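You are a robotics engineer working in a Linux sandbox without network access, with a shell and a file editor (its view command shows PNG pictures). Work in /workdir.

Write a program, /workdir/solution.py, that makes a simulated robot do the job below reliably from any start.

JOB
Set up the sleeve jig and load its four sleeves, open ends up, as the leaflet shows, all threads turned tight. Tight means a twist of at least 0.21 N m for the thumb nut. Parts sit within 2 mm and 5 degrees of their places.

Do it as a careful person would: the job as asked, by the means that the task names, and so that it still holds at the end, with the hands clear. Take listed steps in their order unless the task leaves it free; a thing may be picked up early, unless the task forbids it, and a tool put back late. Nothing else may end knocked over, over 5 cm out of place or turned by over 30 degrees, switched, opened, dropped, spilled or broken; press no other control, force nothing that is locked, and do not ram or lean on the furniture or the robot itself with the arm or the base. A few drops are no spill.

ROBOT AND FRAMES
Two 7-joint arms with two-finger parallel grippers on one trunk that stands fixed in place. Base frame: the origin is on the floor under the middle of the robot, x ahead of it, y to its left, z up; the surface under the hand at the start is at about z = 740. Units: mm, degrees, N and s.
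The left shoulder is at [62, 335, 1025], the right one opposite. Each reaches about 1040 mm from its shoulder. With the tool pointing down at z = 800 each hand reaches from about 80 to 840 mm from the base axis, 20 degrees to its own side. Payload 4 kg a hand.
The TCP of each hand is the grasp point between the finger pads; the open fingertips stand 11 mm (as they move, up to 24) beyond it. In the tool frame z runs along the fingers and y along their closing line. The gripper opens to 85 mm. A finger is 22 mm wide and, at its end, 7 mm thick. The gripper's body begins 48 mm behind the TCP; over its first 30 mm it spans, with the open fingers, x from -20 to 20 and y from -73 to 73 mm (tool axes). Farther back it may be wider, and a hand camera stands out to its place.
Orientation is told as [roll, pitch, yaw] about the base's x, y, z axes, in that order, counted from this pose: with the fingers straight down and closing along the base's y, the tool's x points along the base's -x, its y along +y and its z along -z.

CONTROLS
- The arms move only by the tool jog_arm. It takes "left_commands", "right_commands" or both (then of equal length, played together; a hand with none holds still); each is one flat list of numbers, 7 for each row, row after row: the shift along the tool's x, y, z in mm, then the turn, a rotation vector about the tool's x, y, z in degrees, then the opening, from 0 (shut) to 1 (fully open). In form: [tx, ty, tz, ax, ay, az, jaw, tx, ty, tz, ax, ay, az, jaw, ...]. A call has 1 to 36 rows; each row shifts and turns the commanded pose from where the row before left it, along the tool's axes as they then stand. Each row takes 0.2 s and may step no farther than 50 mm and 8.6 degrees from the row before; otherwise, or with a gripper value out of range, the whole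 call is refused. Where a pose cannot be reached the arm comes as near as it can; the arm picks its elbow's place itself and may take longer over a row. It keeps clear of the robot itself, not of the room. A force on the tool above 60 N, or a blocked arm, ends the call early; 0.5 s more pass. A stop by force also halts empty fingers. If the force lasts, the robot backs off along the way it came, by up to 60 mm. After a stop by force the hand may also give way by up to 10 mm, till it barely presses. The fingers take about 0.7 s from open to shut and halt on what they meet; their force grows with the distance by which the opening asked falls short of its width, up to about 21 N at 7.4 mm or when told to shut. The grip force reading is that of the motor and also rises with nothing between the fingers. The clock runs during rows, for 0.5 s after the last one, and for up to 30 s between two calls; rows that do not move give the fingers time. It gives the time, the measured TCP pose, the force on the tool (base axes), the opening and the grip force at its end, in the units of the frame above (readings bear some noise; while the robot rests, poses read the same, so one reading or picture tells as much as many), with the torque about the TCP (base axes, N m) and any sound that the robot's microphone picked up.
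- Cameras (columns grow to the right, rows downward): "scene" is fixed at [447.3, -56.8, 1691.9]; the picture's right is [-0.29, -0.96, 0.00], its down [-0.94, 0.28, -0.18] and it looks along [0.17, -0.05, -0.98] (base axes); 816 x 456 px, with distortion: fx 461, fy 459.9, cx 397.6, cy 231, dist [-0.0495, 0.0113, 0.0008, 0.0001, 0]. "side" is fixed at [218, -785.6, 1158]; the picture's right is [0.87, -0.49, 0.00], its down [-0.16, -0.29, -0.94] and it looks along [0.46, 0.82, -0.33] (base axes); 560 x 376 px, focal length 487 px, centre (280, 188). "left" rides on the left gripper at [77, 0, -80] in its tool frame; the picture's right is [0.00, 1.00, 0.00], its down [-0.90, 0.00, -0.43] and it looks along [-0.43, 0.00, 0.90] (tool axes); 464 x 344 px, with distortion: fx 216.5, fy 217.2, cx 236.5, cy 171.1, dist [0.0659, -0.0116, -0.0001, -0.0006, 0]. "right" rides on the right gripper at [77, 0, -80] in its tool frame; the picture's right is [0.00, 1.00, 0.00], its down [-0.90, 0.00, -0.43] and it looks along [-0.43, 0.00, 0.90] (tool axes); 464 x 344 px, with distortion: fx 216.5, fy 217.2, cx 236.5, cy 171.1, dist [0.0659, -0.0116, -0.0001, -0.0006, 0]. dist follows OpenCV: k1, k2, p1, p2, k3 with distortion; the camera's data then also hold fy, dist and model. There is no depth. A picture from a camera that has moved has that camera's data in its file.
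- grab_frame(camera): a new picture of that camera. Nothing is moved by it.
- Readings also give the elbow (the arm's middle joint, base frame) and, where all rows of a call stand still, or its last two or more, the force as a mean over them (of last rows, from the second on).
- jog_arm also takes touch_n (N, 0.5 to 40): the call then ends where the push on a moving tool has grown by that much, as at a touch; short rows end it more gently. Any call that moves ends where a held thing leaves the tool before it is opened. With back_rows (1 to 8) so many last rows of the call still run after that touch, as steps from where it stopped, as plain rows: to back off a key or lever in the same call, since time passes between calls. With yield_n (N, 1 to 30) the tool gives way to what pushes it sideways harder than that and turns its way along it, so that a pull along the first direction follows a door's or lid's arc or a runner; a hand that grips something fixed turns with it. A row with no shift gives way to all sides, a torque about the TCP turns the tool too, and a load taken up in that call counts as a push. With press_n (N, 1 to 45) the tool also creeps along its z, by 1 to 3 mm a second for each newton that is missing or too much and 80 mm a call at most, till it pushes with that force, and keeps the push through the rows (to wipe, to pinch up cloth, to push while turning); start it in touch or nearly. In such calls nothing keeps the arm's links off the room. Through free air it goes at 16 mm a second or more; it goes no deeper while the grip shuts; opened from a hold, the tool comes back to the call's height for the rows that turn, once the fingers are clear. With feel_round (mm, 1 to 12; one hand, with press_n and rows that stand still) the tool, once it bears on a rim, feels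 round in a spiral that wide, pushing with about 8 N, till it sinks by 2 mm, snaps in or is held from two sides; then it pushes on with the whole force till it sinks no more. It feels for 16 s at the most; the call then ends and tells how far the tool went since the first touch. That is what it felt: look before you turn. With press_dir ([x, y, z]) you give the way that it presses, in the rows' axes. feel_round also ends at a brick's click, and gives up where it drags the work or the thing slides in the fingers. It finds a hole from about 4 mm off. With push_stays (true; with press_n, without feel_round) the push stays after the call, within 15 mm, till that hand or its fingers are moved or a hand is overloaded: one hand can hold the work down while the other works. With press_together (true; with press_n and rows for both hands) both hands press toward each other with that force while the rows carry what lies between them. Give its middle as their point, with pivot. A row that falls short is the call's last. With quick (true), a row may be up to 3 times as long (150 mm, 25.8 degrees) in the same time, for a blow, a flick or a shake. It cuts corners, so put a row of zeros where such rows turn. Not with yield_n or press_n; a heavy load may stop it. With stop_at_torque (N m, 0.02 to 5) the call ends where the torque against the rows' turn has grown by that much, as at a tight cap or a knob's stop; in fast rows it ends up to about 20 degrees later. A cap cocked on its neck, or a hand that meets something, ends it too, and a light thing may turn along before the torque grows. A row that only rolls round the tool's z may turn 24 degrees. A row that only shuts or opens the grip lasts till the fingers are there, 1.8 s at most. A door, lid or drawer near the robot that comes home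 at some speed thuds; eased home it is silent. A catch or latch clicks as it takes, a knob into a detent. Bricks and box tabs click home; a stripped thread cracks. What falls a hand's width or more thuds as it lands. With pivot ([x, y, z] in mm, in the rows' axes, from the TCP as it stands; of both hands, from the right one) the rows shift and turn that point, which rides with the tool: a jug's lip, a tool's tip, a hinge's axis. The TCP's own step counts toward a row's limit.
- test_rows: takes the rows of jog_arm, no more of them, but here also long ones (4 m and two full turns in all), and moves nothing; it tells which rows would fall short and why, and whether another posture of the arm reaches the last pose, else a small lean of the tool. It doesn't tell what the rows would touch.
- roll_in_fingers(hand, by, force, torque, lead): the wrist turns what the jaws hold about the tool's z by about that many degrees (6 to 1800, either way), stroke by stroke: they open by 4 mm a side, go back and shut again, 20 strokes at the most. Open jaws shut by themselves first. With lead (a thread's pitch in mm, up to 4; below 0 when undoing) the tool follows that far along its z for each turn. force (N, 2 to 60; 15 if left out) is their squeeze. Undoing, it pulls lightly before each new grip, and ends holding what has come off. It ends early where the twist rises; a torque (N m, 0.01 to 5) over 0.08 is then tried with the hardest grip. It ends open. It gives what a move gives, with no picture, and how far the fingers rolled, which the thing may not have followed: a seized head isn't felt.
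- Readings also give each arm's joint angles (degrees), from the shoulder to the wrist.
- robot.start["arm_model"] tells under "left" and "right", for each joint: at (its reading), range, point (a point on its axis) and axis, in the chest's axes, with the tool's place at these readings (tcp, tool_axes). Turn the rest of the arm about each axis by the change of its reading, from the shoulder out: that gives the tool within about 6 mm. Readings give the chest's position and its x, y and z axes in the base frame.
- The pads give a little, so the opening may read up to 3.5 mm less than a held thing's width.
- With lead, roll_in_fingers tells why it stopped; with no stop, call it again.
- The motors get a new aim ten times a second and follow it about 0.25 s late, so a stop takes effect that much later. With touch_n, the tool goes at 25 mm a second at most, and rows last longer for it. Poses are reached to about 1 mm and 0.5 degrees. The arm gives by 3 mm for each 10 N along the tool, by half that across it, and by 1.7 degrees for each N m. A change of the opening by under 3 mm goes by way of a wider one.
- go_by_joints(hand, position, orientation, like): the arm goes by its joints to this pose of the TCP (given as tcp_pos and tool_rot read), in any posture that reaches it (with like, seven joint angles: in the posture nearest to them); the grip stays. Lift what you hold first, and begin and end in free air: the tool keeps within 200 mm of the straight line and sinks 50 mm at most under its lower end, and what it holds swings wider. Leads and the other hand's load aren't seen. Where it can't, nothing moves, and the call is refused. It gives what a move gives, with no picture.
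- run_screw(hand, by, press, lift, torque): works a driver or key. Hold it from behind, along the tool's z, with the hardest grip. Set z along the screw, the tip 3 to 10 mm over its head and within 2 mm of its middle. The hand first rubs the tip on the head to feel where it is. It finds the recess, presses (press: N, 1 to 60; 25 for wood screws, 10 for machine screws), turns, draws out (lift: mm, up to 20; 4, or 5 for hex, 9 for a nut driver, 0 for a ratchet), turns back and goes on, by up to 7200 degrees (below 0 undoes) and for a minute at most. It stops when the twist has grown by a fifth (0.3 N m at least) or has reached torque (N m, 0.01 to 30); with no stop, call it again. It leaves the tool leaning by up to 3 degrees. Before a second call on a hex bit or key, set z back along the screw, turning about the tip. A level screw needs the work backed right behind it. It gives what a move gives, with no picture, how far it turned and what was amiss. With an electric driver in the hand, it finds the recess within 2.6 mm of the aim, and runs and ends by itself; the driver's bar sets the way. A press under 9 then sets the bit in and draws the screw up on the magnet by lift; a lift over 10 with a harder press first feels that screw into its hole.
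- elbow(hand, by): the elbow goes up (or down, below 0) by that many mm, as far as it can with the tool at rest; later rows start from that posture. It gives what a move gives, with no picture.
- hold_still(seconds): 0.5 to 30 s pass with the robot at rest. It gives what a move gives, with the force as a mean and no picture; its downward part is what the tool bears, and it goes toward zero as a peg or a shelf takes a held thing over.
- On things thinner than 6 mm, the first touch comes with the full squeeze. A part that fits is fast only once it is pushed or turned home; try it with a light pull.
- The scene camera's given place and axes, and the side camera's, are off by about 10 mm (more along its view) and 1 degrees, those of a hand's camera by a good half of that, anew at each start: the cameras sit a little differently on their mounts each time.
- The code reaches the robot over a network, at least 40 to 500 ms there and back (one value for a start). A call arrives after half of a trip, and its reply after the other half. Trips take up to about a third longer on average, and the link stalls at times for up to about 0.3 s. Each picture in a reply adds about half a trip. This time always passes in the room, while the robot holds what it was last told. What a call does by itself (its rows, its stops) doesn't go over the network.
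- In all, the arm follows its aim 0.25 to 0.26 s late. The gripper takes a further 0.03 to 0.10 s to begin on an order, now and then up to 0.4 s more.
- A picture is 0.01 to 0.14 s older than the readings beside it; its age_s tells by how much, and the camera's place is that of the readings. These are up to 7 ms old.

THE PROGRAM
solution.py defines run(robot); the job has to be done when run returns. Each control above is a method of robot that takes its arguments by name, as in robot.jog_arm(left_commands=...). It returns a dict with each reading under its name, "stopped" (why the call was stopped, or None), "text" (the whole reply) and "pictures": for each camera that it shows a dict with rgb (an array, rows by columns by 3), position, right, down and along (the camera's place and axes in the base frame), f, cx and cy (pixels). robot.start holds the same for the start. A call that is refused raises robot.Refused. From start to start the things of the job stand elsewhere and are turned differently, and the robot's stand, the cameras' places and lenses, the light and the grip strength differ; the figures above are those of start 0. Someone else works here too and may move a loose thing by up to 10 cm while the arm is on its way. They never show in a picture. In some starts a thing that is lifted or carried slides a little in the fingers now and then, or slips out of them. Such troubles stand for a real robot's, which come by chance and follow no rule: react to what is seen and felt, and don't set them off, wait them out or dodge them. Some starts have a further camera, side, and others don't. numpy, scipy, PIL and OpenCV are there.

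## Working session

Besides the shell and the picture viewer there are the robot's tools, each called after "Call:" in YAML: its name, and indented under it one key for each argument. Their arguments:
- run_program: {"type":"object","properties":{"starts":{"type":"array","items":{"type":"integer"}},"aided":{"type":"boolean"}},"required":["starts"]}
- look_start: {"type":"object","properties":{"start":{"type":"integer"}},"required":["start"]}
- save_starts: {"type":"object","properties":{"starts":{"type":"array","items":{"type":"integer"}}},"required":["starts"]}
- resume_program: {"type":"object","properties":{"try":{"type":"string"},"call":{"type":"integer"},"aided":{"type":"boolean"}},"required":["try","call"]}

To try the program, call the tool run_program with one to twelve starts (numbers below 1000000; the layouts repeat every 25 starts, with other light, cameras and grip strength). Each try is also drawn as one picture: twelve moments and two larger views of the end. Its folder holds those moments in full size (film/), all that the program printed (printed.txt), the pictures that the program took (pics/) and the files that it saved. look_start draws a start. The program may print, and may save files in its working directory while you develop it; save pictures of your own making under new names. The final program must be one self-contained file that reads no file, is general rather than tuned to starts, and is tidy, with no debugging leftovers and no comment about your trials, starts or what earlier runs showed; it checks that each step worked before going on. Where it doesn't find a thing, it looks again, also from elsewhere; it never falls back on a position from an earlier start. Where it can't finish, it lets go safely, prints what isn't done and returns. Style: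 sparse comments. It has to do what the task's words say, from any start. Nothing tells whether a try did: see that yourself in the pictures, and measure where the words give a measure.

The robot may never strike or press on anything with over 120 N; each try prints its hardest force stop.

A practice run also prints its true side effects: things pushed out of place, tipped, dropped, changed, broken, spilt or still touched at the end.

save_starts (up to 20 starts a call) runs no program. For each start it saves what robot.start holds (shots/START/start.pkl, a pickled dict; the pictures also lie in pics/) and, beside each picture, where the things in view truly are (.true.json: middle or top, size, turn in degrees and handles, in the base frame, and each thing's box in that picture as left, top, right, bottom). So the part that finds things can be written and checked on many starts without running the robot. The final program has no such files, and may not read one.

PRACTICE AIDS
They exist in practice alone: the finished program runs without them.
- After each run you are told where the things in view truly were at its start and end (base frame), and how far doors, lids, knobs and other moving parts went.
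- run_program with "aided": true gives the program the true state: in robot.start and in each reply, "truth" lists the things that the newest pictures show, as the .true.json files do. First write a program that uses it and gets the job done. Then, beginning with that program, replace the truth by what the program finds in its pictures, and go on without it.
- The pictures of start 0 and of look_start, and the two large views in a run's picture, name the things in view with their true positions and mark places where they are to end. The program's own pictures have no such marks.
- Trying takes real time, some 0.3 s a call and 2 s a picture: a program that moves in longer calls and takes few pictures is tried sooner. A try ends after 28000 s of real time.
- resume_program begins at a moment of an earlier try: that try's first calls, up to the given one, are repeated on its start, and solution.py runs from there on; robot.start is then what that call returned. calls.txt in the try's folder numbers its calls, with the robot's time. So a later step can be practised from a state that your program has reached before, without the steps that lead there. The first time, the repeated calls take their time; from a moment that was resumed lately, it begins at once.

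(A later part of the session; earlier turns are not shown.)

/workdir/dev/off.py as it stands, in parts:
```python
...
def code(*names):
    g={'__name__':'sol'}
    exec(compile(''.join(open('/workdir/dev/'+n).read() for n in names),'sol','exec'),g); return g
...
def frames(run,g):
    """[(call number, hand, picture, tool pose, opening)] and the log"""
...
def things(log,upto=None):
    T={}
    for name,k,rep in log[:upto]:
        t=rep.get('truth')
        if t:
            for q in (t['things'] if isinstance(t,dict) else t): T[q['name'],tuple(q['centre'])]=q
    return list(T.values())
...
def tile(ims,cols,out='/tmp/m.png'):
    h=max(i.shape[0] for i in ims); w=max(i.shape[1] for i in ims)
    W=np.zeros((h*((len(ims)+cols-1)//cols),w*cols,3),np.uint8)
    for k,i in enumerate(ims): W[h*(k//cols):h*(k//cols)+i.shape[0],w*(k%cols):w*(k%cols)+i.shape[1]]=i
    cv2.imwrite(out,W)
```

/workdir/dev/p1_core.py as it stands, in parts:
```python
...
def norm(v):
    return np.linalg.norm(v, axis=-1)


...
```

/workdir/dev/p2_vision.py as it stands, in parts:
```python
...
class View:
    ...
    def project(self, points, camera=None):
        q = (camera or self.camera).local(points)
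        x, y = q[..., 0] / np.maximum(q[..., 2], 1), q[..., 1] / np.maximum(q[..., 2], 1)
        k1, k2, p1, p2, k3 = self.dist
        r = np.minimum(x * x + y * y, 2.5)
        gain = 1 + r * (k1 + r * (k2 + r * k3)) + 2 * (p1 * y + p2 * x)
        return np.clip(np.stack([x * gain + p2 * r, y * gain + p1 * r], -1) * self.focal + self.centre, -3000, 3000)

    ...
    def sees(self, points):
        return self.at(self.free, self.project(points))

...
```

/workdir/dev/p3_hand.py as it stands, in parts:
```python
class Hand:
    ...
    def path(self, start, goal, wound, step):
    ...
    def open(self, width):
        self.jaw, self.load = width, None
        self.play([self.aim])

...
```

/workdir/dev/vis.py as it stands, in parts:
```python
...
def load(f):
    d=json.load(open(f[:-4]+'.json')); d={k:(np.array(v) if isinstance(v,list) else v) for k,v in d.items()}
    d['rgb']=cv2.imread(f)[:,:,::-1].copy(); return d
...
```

```bash
cd /workdir; python3 - <<'E'
import sys; sys.path.insert(0,'dev')
from off import *
ims=[cv2.imread(f'runs/009_start22/pics/{n}.png') for n in ('142_right','144_right','147_right','150_left','154_right','156_right','164_right','166_right','174_right','176_right','184_right','194_left')]
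tile(ims,4)
E
ls runs/008_start0/film; cat runs/008_start0/printed.txt | tail -40
```

```text
00_0s.png
01_27s.png
02_60s.png
03_114s.png
04_144s.png
05_181s.png
06_214s.png
07_272s.png
08_345s.png
09_532s.png
10_736s.png
11_871s.png
left_elbow: [62.8, 339.0, 1447.9]
right_tcp_pos: [605.8, -297.9, 846.8]
right_tool_rot: [0.0, -0.6, -9.8]
right_wrist_force: [-0.8, -0.4, -0.3]
right_mean force: [0.05, 0.01, -0.16]
right_ft_torque: [-0.03, -0.04, 0.01]
right_opening: 42.7
right_gripper_force: 0.1
right_joint angles: [28.8, 49.3, 47.4, 83.2, -38.4, 63.8, -164.4]
right_elbow: [345.4, -182.8, 1296.6]
chest position: [0.0, -0.0, 1024.7]
chest axes: [[1.0, 0.0, 0.0], [0.0, 1.0, 0.0], [0.0, 0.0, 1.0]]
fingers rolled: 720.0
strokes: 6
[165 739] seated? thumb nut 128 mm right of the middle [0.1 0.2 2.5] 0.62 1.0 truth-est [-0.1 -0.  -1.6] tilt 0 yaw -19.0
[165 739] ----- aluminium sleeve 74 mm left of the middle
[165 739] grip plan right [ 637.8 -375.7  816.5] (np.float64(-14.999999999999996), array([ 0.5, -0.1,  0. ])) 26.0 1.32
[167 743] examined aluminium sleeve [ 638.  -374.8  777.2] [-0. -0.  1.] 0.51 1.0 truth-est [-1.  -0.2  0.8] tilt 0 yaw 90.0
[173 757] held aluminium sleeve [-0.9 -0.3 -0.7] [ 0.  -0.2  0. ] 0.75 truth-est [-1.2  0.5  0.9] tilt 0 yaw 105.0 jig [-0.3  0.2 -0. ] 0.49
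[176 765] gap 0.63 [ 0.9 -0.4  0.9]
[179 768] seated? aluminium sleeve 74 mm left of the middle [0.1 0.2 4.5] 0.6 0.76 truth-est [ 0.3 -0.1 -3.6] tilt 0 yaw 105.0
[179 768] ----- copper sleeve 30 mm left of the middle
[179 768] grip plan right [ 593.8 -375.4  816.4] (np.float64(-30.00000000000003), array([ 0.5, -0.1,  0. ])) 26.0 3.05
[182 780] examined copper sleeve [ 593.9 -374.9  777.1] [-0. -0.  1.] 0.56 0.64 truth-est [-0.9 -0.1  0.9] tilt 0 yaw 90.0
[188 794] held copper sleeve [-1.  -0.4 -0.6] [-0.  -0.2 -0. ] 0.78 truth-est [-1.9  0.5  1.5] tilt 0 yaw 121.0 jig [-0.2 -0.2 -0. ] 0.55
[192 804] gap 0.93 [0.6 0.6 1.1]
[195 807] seated? copper sleeve 30 mm left of the middle [-0.   0.   1.7] 0.49 0.53 truth-est [-0.5  0.1 -0.5] tilt 0 yaw 120.0
[195 807] ----- aluminium sleeve 30 mm right of the middle
[195 807] grip plan right [ 593.6 -415.4  816.1] (np.float64(-30.00000000000003), array([ 0.5, -0.1,  0. ])) 26.0 2.98
[197 811] examined aluminium sleeve [ 593.7 -415.1  776.8] [-0. -0.  1.] 0.51 0.94 truth-est [-0.7  0.1  1.2] tilt 0 yaw 90.0
[203 825] held aluminium sleeve [-1.  -0.2 -0.8] [-0.1 -0.1  0. ] 0.73 truth-est [-1.3  0.2  0.8] tilt 0 yaw 105.0 jig [ 0.6  0.1 -0. ] 0.55
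[209 836] gap 1.12 [ 0.6 -0.5  0.5]
[212 840] seated? aluminium sleeve 30 mm right of the middle [0.1 0.3 3.4] 0.65 0.72 truth-est [ 0.6 -0.2 -1.7] tilt 0 yaw 105.0
[212 840] ----- copper sleeve 74 mm right of the middle
[212 840] grip plan right [ 637.6 -415.7  816.2] (np.float64(-30.00000000000003), array([ 0.5, -0.1,  0. ])) 26.0 2.61
[214 844] examined copper sleeve [ 637.9 -415.1  776.9] [ 0. -0.  1.] 0.52 0.72 truth-est [-0.9  0.1  1.1] tilt 0 yaw 90.0
[220 857] held copper sleeve [-0.6 -0.3 -0.6] [0.  0.3 0. ] 0.67 truth-est [-0.5  0.5  0.8] tilt 1 yaw 106.0 jig [0.8 0.3 0. ] 0.57
[222 863] gap -4.22 [ 1.9 -2.1  1.2]
[225 867] seated? copper sleeve 74 mm right of the middle [-0.1 -0.1 -4.7] 0.55 0.38 truth-est [ 1.9  0.2 -0.2] tilt 3 yaw 96.0
real time 1407 cpu 98
```

View /tmp/m.png

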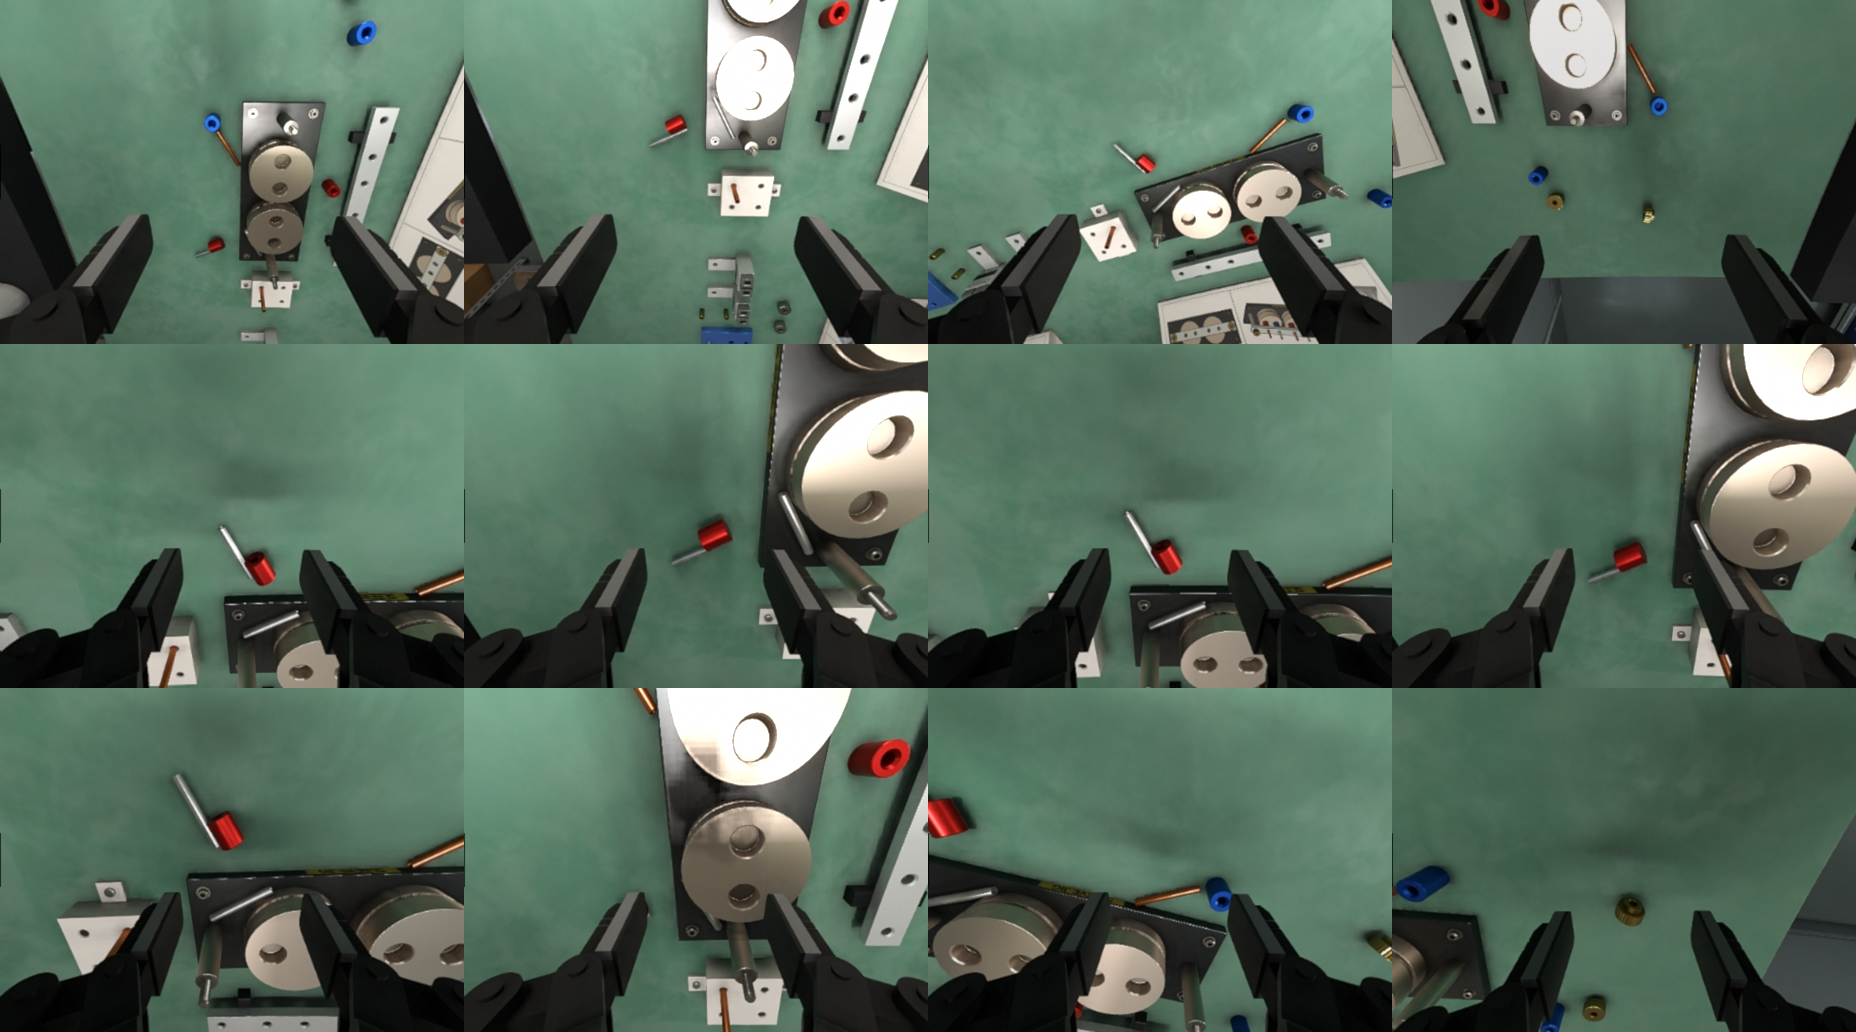

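```bash
cd /workdir; grep -n "roll" runs/008_start*/calls.log | cut -c1-330; python3 - <<'E'
import pickle,numpy as np
log=pickle.load(open('/workdir/runs/008_start0/log.pkl','rb'))
s=log[0][2]
print(s.keys())
print(s['arm_model']['right'])
for n in (140,141,142,160,161,162):
    r=log[n][2]; print(n,{k:v for k,v in r.items() if not k.startswith(('left','right','chest','text','truth','pictures'))}, r['right_ft_torque'])
print(log[142][2]['truth'] if 'truth' in log[142][2] else None)
E
```

```text
runs/008_start0/calls.log:140:140 407.8 r roll {'by': 1800, 'lead': 1.25, 'torque': 0.32} [605.5 -41.6 846.8] [0.1 0.7 29.3] F [-0.1 -0.2 -0.7] Tz -0.01 o 41.7 j7 -163.0 {'fingers rolled': 960.0, 'strokes': 6}
runs/008_start0/calls.log:141:141 478.7 r roll {'by': 1800, 'lead': 1.25, 'torque': 0.32} [605.7 -41.9 844.4] [1.1 0.5 29.0] F [1.0 -0.1 0.8] Tz 0.03 o 41.3 j7 -161.3 {'fingers rolled': 900.0, 'strokes': 6}
runs/008_start0/calls.log:142:142 501.6 r roll {'by': 1800, 'lead': 1.25, 'torque': 0.32} [605.5 -41.7 844.1] [-0.6 -0.5 -136.3] F [-0.4 -0.1 0.0] Tz 0.0 o 41.3 j7 10.8 {'stopped': 'the twist at the wrist rose to the torque asked for', 'fingers rolled': 31.0, 'strokes': 2}
runs/008_start0/calls.log:160:160 596.9 r roll {'by': 1800, 'lead': 1.25, 'torque': 0.32} [604.8 -297.7 848.9] [0.1 0.2 -10.2] F [-0.4 0.3 0.2] Tz 0.02 o 42.1 j7 -164.8 {'fingers rolled': 1000.0, 'strokes': 6}
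runs/008_start0/calls.log:161:161 668.8 r roll {'by': 1800, 'lead': 1.25, 'torque': 0.32} [605.8 -297.9 846.7] [0.1 0.0 -10.2] F [1.2 -0.9 -0.4] Tz 0.01 o 42.1 j7 -165.0 {'fingers rolled': 900.0, 'strokes': 6}
runs/008_start0/calls.log:162:162 736.0 r roll {'by': 1800, 'lead': 1.25, 'torque': 0.32} [605.8 -297.9 846.8] [0.0 -0.6 -9.8] F [-0.8 -0.4 -0.3] Tz 0.01 o 42.7 j7 -164.4 {'fingers rolled': 720.0, 'strokes': 6}
runs/008_start1/calls.log:147:147 405.9 r roll {'by': 1800, 'lead': 1.25, 'torque': 0.32} [554.6 -92.0 847.5] [0.3 0.9 9.9] F [-1.3 -0.1 0.1] Tz 0.0 o 41.2 j7 -171.6 {'fingers rolled': 980.0, 'strokes': 6}
runs/008_start1/calls.log:148:148 477.4 r roll {'by': 1800, 'lead': 1.25, 'torque': 0.32} [555.6 -92.2 844.2] [0.7 0.3 9.3] F [-0.1 0.0 -0.5] Tz 0.0 o 41.2 j7 -170.2 {'fingers rolled': 900.0, 'strokes': 6}
runs/008_start1/calls.log:149:149 498.5 r roll {'by': 1800, 'lead': 1.25, 'torque': 0.32} [555.3 -92.2 844.1] [-0.4 -0.5 175.6] F [0.6 -0.4 -0.4] Tz 0.03 o 41.2 j7 -29.3 {'stopped': 'the twist at the wrist rose to the torque asked for', 'fingers rolled': 2.0, 'strokes': 2}
runs/008_start1/calls.log:167:167 593.8 r roll {'by': 1800, 'lead': 1.25, 'torque': 0.32} [555.0 -348.1 848.1] [0.7 -0.3 -30.1] F [0.3 0.7 0.1] Tz 0.0 o 41.3 j7 -172.4 {'fingers rolled': 840.0, 'strokes': 6}
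runs/008_start1/calls.log:168:168 665.9 r roll {'by': 1800, 'lead': 1.25, 'torque': 0.32} [555.0 -348.0 845.1] [0.1 -0.9 -29.8] F [0.1 -0.1 -0.1] Tz -0.02 o 41.3 j7 -172.0 {'fingers rolled': 900.0, 'strokes': 6}
runs/008_start1/calls.log:169:169 691.7 r roll {'by': 1800, 'lead': 1.25, 'torque': 0.32} [554.7 -347.9 844.3] [-0.9 -0.2 53.4] F [-0.5 0.4 0.0] Tz 0.02 o 41.3 j7 -102.1 {'stopped': 'the twist at the wrist rose to the torque asked for', 'fingers rolled': 143.0, 'strokes': 3}
dict_keys(['stopped', 'text', 'clock', 'left_tcp_pos', 'left_tool_rot', 'left_wrist_force', 'left_ft_torque', 'left_opening', 'left_gripper_force', 'left_joint angles', 'left_elbow', 'right_tcp_pos', 'right_tool_rot', 'right_wrist_force', 'right_ft_torque', 'right_opening', 'right_gripper_force', 'right_joint angles', 'right_elbow', 'chest position', 'chest axes', 'truth', 'pictures', 'arm_model'])
{'at': [-40.32, 18.07, -76.75, 86.62, 17.6, 89.06, 143.99], 'range': [[-175.0, 175.0], [-126.0, 126.0], [-175.0, 175.0], [2.0, 145.0], [-175.0, 175.0], [-117.0, 117.0], [-175.0, 175.0]], 'point': [[60.0, -330.0, -128.4], [56.5, -334.1, 0.0], [102.1, -381.2, 200.0], [148.3, -418.5, 401.9], [313.3, -290.9, 400.7], [398.9, -228.5, 399.2], [399.0, -228.3, 231.7]], 'axis': [[0.0, 0.0, 1.0], [0.6471, 0.7624, 0.0], [-0.2365, 0.2007, -0.9507], [-0.5572, 0.7736, 0.3019], [-0.8086, -0.5882, 0.0149], [-0.5883, 0.8086, -0.0005], [-0.0015, -0.0005, 1.0]], 'slides': [False, False, False, False, False, False, False], 'tcp': [399.2, -228.2, 89.7], 'tool_axes': [[-1.0, -0.0004, -0.0015], [-0.0004, 1.0, 0.0005], [0.0015, 0.0005, -1.0]]}
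140 {'stopped': None, 'clock': 407.8, 'fingers rolled': 960.0, 'strokes': 6} [0.02, 0.01, -0.01]
141 {'stopped': None, 'clock': 478.7, 'fingers rolled': 900.0, 'strokes': 6} [-0.02, -0.04, 0.03]
142 {'stopped': 'the twist at the wrist rose to the torque asked for', 'clock': 501.6, 'fingers rolled': 31.0, 'strokes': 2} [-0.02, 0.0, 0.0]
160 {'stopped': None, 'clock': 596.9, 'fingers rolled': 1000.0, 'strokes': 6} [0.0, -0.01, 0.02]
161 {'stopped': None, 'clock': 668.8, 'fingers rolled': 900.0, 'strokes': 6} [0.0, 0.03, 0.01]
162 {'stopped': None, 'clock': 736.0, 'fingers rolled': 720.0, 'strokes': 6} [-0.03, -0.04, 0.01]
[{'name': 'blue nest', 'centre': [605.0, -95.0, 786.0], 'size': [22.0, 22.0, 26.0], 'yaw': -33.0, 'tilt': 0, 'foot_top_z': [773.0, 799.0]}, {'name': 'aluminium sleeve', 'centre': [593.0, -415.0, 778.0], 'size': [8.0, 8.0, 65.0], 'yaw': 90.0, 'tilt': 0, 'foot_top_z': [746.0, 811.0]}, {'name': 'red nest', 'centre': [640.0, -64.0, 765.0], 'size': [22.0, 22.0, 26.0], 'yaw': -115.0, 'tilt': 180, 'foot_top_z': [752.0, 778.0]}, {'name': 'copper sleeve', 'centre': [593.0, -375.0, 778.0], 'size': [8.0, 8.0, 65.0], 'yaw': 90.0, 'tilt': 0, 'foot_top_z': [746.0, 811.0]}, {'name': 'blue nest', 'centre': [605.0, -200.0, 786.0], 'size': [22.0, 22.0, 26.0], 'yaw': 166.0, 'tilt': 0, 'foot_top_z': [773.0, 799.0]}, {'name': 'aluminium sleeve', 'centre': [637.0, -375.0, 778.0], 'size': [8.0, 8.0, 65.0], 'yaw': 90.0, 'tilt': 0, 'foot_top_z': [746.0, 811.0]}, {'name': 'red nest', 'centre': [605.0, -140.0, 786.0], 'size': [22.0, 22.0, 26.0], 'yaw': 149.0, 'tilt': 0, 'foot_top_z': [773.0, 799.0]}, {'name': 'copper sleeve', 'centre': [637.0, -415.0, 778.0], 'size': [8.0, 8.0, 65.0], 'yaw': 90.0, 'tilt': 0, 'foot_top_z': [746.0, 811.0]}, {'name': 'guide bridge', 'centre': [606.0,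 -170.0, 814.0], 'size': [288.0, 30.0, 10.0], 'yaw': -90.0, 'tilt': 0, 'foot_top_z': [809.0, 819.0]}, {'name': 'thumb nut', 'centre': [600.0, 114.0, 748.0], 'size': [28.0, 28.0, 16.0], 'yaw': 58.0, 'tilt': 0, 'foot_top_z': [740.0, 756.0]}, {'name': 'thumb nut', 'centre': [605.0, -42.0, 827.0], 'size': [28.0, 28.0, 16.0], 'yaw': -28.0, 'tilt': 0, 'foot_top_z': [819.0, 835.0]}, {'name': 'leaflet', 'centre': [914.0, -163.0, 873.0], 'size': [420.0, 193.0, 265.0], 'yaw': -91.0, 'tilt': 0, 'foot_top_z': [740.0, 1005.0]}]
```

```bash
cd /workdir; sed -n 50,62p runs/008_start0/calls.log | cut -c1-260; grep -n "slipped" -B3 -A3 runs/008_start1/printed.txt | cut -c1-200; grep -n "left the tool" -B4 runs/008_start1/calls.log | cut -c1-260; cat shots/0/*scene*.true.json | head -c 1500; ls shots/0
```

```text
50 139.4 r jog_  [583.9 18.4 833.2] [0.0 0.1 -15.0] F [0.1 -0.3 -0.4] Tz -0.01 o 8.1 j7 107.3 
51 142.1 r jog_  [706.5 49.4 840.3] [-0.1 -20.0 -15.1] F [-0.3 -0.4 0.5] Tz 0.01 o 40.1 j7 108.7 
52 r grab_frame 
53 144.1 r jog_  [716.9 47.3 811.6] [-0.1 -20.0 -15.1] F [0.9 -0.5 -0.2] Tz -0.02 o 40.1 j7 109.3 
54 147.1 r jog_ {'touch_n': 5} [728.3 44.8 778.2] [-0.1 -20.0 -15.1] F [-0.1 -0.2 0.2] Tz -0.03 o 40.1 j7 110.1 
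55 148.3 r jog_  [726.3 43.7 779.6] [-0.1 -20.0 -14.6] F [0.4 0.5 -0.1] Tz -0.01 o 40.1 j7 110.0 
56 149.7 r jog_  [725.9 43.5 780.1] [-0.1 -20.0 -14.6] F [-0.4 -1.0 1.6] Tz -0.03 o 21.4 j7 109.9 
57 152.1 r jog_  [726.6 43.8 819.3] [-0.1 -20.0 -14.6] F [0.2 0.6 -0.5] Tz -0.01 o 21.4 j7 111.9 
58 155.6 r jog_  [627.5 -102.8 862.4] [0.3 -20.3 -3.2] F [0.5 -1.5 0.4] Tz 0.08 o 0.0 j7 106.9 {'stopped': 'stopped in row 12 (right hand): the held thing left the tool; the commanded pose is now the measured one'}
59 156.8 r jog_  [627.0 -99.1 862.5] [0.4 -20.2 -3.1] F [1.7 -0.1 -0.2] Tz -0.02 o 8.2 j7 106.9 
60 158.9 r jog_  [618.1 -99.2 916.4] [0.4 -20.2 -3.2] F [-0.1 0.3 0.3] Tz -0.02 o 8.2 j7 111.1 
61 161.6 r jog_  [634.6 36.3 844.0] [0.3 0.1 0.1] F [0.1 0.0 0.2] Tz 0.05 o 40.1 j7 131.6 
62 r grab_frame 
17-[38 121] ----- red nest 30 mm left of the middle
18-[38 121] grip plan left [674.   15.7 779.1] (np.float64(-0.0008971400841690624), array([  0., -10.,   0.])) 40.0 12.2
19-[40 125] examined red nest [676.8  15.7 753.1] [-0. -0.  1.] 0.6 0.82 truth-est [ 0.2 -0.7 -0.1] tilt 0 yaw 83.0
20:red nest 30 mm left of the middle: the red nest slipped out of the fingers
21-[47 142] ----- red nest 30 mm left of the middle
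22-[47 142] grip plan left [751.9  75.2 779.1] (np.float64(30.00101463930938), array([ 5. , -8.7,  0. ])) 40.0 13.65
23-[49 145] examined red nest [753.8  76.7 753.1] [-0. -0.  1.] 0.66 0.69 truth-est [ 0.2 -0.7 -0.1] tilt 0 yaw 18.0
41-41 127.4 l jog_  [667.9 16.3 813.7] [0.1 -10.1 0.0] F [-0.3 0.2 -0.3] Tz -0.01 o 40.2 j7 128.3 
42-42 130.2 l jog_ {'touch_n': 5} [674.0 16.3 779.2] [0.1 -10.1 0.0] F [0.3 -0.3 -0.4] Tz 0.02 o 40.2 j7 128.0 
43-43 131.7 l jog_  [674.0 16.3 779.3] [0.1 -10.1 0.0] F [-0.9 0.3 -0.3] Tz 0.01 o 21.7 j7 128.0 
44-44 134.1 l jog_  [674.3 16.4 820.2] [0.1 -10.1 0.0] F [-0.2 -0.5 0.0] Tz 0.0 o 21.7 j7 129.6 
45:45 138.1 l jog_  [560.7 -171.3 863.6] [0.0 -10.0 -0.1] F [-1.8 -1.0 0.6] Tz -0.04 o 0.2 j7 117.5 {'stopped': 'stopped in row 14 (left hand): the held thing left the tool; the commanded pose is now the measured one'}
pics
start.pklcat: 'shots/0/*scene*.true.json': No such file or directory
```

```bash
cd /workdir; ls shots/0/pics; python3 - <<'E'
import json,glob,collections,numpy as np
C=collections.Counter()
for s in range(25):
    T={}
    for f in glob.glob(f'/workdir/shots/{s}/pics/*.true.json'):
        t=json.load(open(f)); t=t['things'] if isinstance(t,dict) else t
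        for q in t: T[q['name'],tuple(q['centre'])]=q
    for q in T.values():
        if any(k in q['name'] for k in('nest','sleeve','nut','bridge')): C[q['name'],q['tilt'],q['centre'][2]]+=1
for k in sorted(C): print(k,C[k])
E
python3 - <<'E'
import sys; sys.path.insert(0,'/workdir/dev')
from off import *
import pickle
g=code('p1_core.py','p2_vision.py')
cal=pickle.load(open('/tmp/cal9.pkl','rb')); print(type(cal), cal.keys() if hasattr(cal,'keys') else len(cal))
F,log=frames('009_start22',g)
ims=[]
for n,h,pic,tool,op in F:
    if h=='left' and n>120:
        v=g['View'](pic,np.array([-0.5,-4.5,12.5,.6,-.4,0]),tool,op)
        for c in ([512.1,233.5,759],[669,207,751]):
            u=v.project(np.array(c)).round().astype(int)
            if 30<u[0]<434 and 30<u[1]<314: ims.append(cv2.resize(pic['rgb'][u[1]-30:u[1]+30,u[0]-30:u[0]+30,::-1],None,fx=6,fy=6,interpolation=cv2.INTER_CUBIC))
tile(ims,4)
E
```

```text
000_left.json
000_left.png
000_left.true.json
000_right.json
000_right.png
000_right.true.json
000_scene.json
000_scene.png
000_scene.true.json
000_side.json
000_side.png
000_side.true.json
('aluminium sleeve', 0, 778.0) 50
('blue nest', 0, 753.0) 50
('copper sleeve', 0, 778.0) 50
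('guide bridge', 0, 759.0) 20
('guide bridge', 5, 758.0) 3
('guide bridge', 31, 752.0) 1
('guide bridge', 42, 754.0) 1
('red nest', 0, 753.0) 50
('thumb nut', 0, 748.0) 50
<class 'dict'> dict_keys(['009_start22', '009_start4'])
```

View /tmp/m.png

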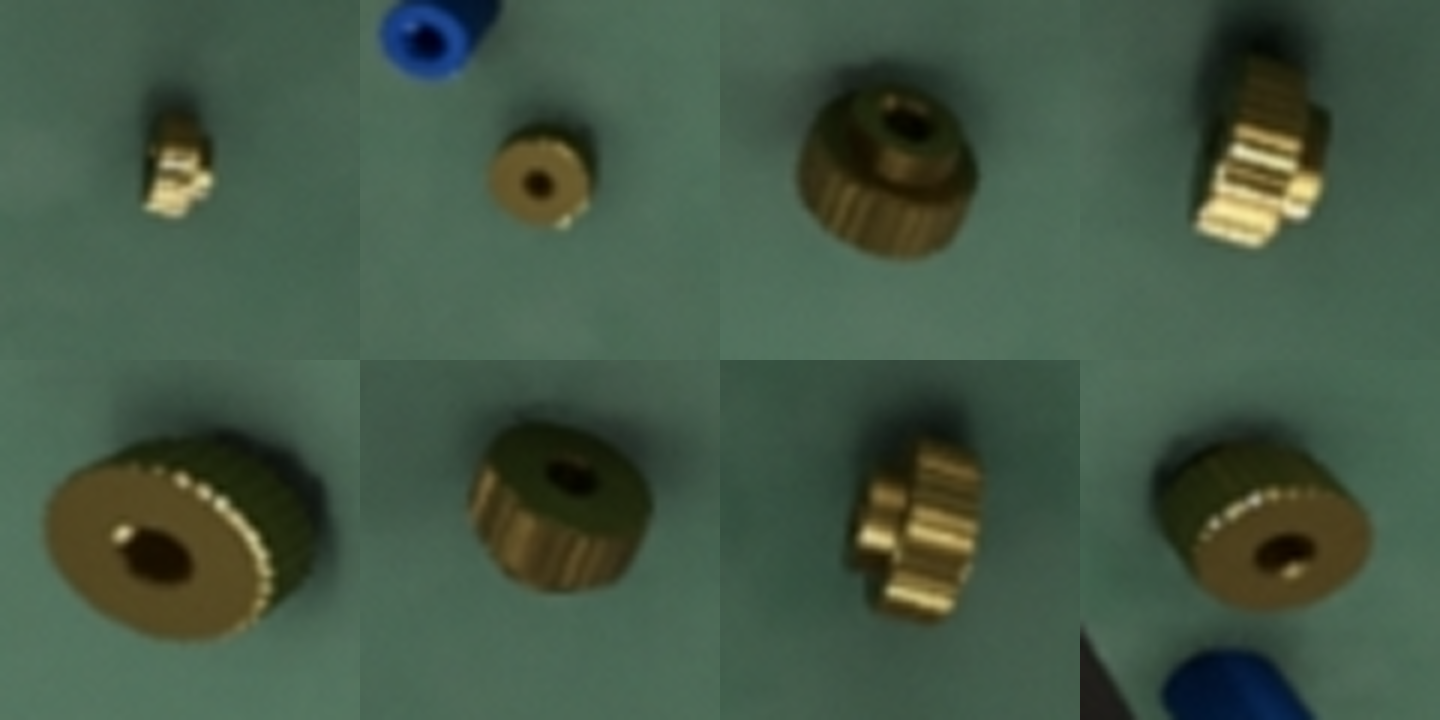

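```bash
cd /workdir; python3 - <<'E'
import sys; sys.path.insert(0,'/workdir/dev')
from off import *
import pickle
g=code('p1_core.py','p2_vision.py')
cal=pickle.load(open('/tmp/cal9.pkl','rb')); print({k:(type(v),v if not isinstance(v,dict) else {a:b for a,b in v.items()}) for k,v in cal.items()})
ims=[]
for run,mounts in (('009_start22',{'right':[-3,3.3,12.4,.6,.2,-.9],'left':[-0.5,-4.5,12.5,.6,-.4,0]}),):
  F,log=frames(run,g)
  for q in things(log[118:]) :
    pass
  T=[q for q in things(log[120:]) if 'sleeve' in q['name']]
  for q in T:
    print(q)
    c=np.array(q['centre']); a=np.radians(q['yaw']); ax=np.array([np.cos(a),np.sin(a),0]) if q['tilt']>45 else np.array([0,0,1.])
    for e in (1,-1):
      L=[]
      for n,h,pic,tool,op in F:
        if n>120:
            v=g['View'](pic,np.array(mounts[h]),tool,op); p=c+e*32.5*ax
            d=v.camera.pos-p; cs=d@ax*e/np.linalg.norm(d)
            u=v.project(p).round().astype(int)
            if 15<u[0]<449 and 15<u[1]<329 and v.sees(p) and cs>0.2: L.append((cs/np.linalg.norm(d),n,cs,np.linalg.norm(d),cv2.resize(pic['rgb'][u[1]-15:u[1]+15,u[0]-15:u[0]+15,::-1],None,fx=7,fy=7,interpolation=cv2.INTER_CUBIC)))
      for _,n,cs,d,im in sorted(L,key=lambda x:-x[0])[:4]:
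          im=im.copy(); cv2.putText(im,f'{e} c{cs:.2f} d{d:.0f}',(3,15),0,.5,(0,255,255)); ims.append(im)
tile(ims,8)
E
```

```text
{'009_start22': (<class 'tuple'>, (array([-2.65,  4.26, 12.38,  0.78,  0.12, -0.55]), array([ 0.  , -4.13, 12.19,  0.62, -0.58,  0.32]), array([605.23, -70.09, 785.37]), array([[ 1.,  0.,  0.],
       [-0.,  1.,  0.],
       [ 0.,  0.,  1.]]))), '009_start4': (<class 'tuple'>, (array([  5.96,   2.85, -15.18,   0.7 ,  -0.26,  -0.22]), array([ 1.06,  2.62, 15.11, -0.62,  0.34, -0.13]), array([ 605.41, -219.4 ,  784.88]), array([[ 1., -0.,  0.],
       [ 0.,  1.,  0.],
       [ 0.,  0.,  1.]])))}
{'name': 'aluminium sleeve', 'centre': [491.0, -203.0, 744.0], 'size': [8.0, 8.0, 65.0], 'yaw': 115.0, 'tilt': 90, 'foot_top_z': [740.0, 748.0]}
{'name': 'copper sleeve', 'centre': [593.0, -275.0, 778.0], 'size': [8.0, 8.0, 65.0], 'yaw': 91.0, 'tilt': 0, 'foot_top_z': [746.0, 811.0]}
{'name': 'aluminium sleeve', 'centre': [574.0, -171.0, 756.0], 'size': [8.0, 8.0, 65.0], 'yaw': 28.0, 'tilt': 90, 'foot_top_z': [751.0, 761.0]}
{'name': 'copper sleeve', 'centre': [527.0, 9.0, 744.0], 'size': [8.0, 8.0, 65.0], 'yaw': -149.0, 'tilt': 90, 'foot_top_z': [739.0, 749.0]}
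```

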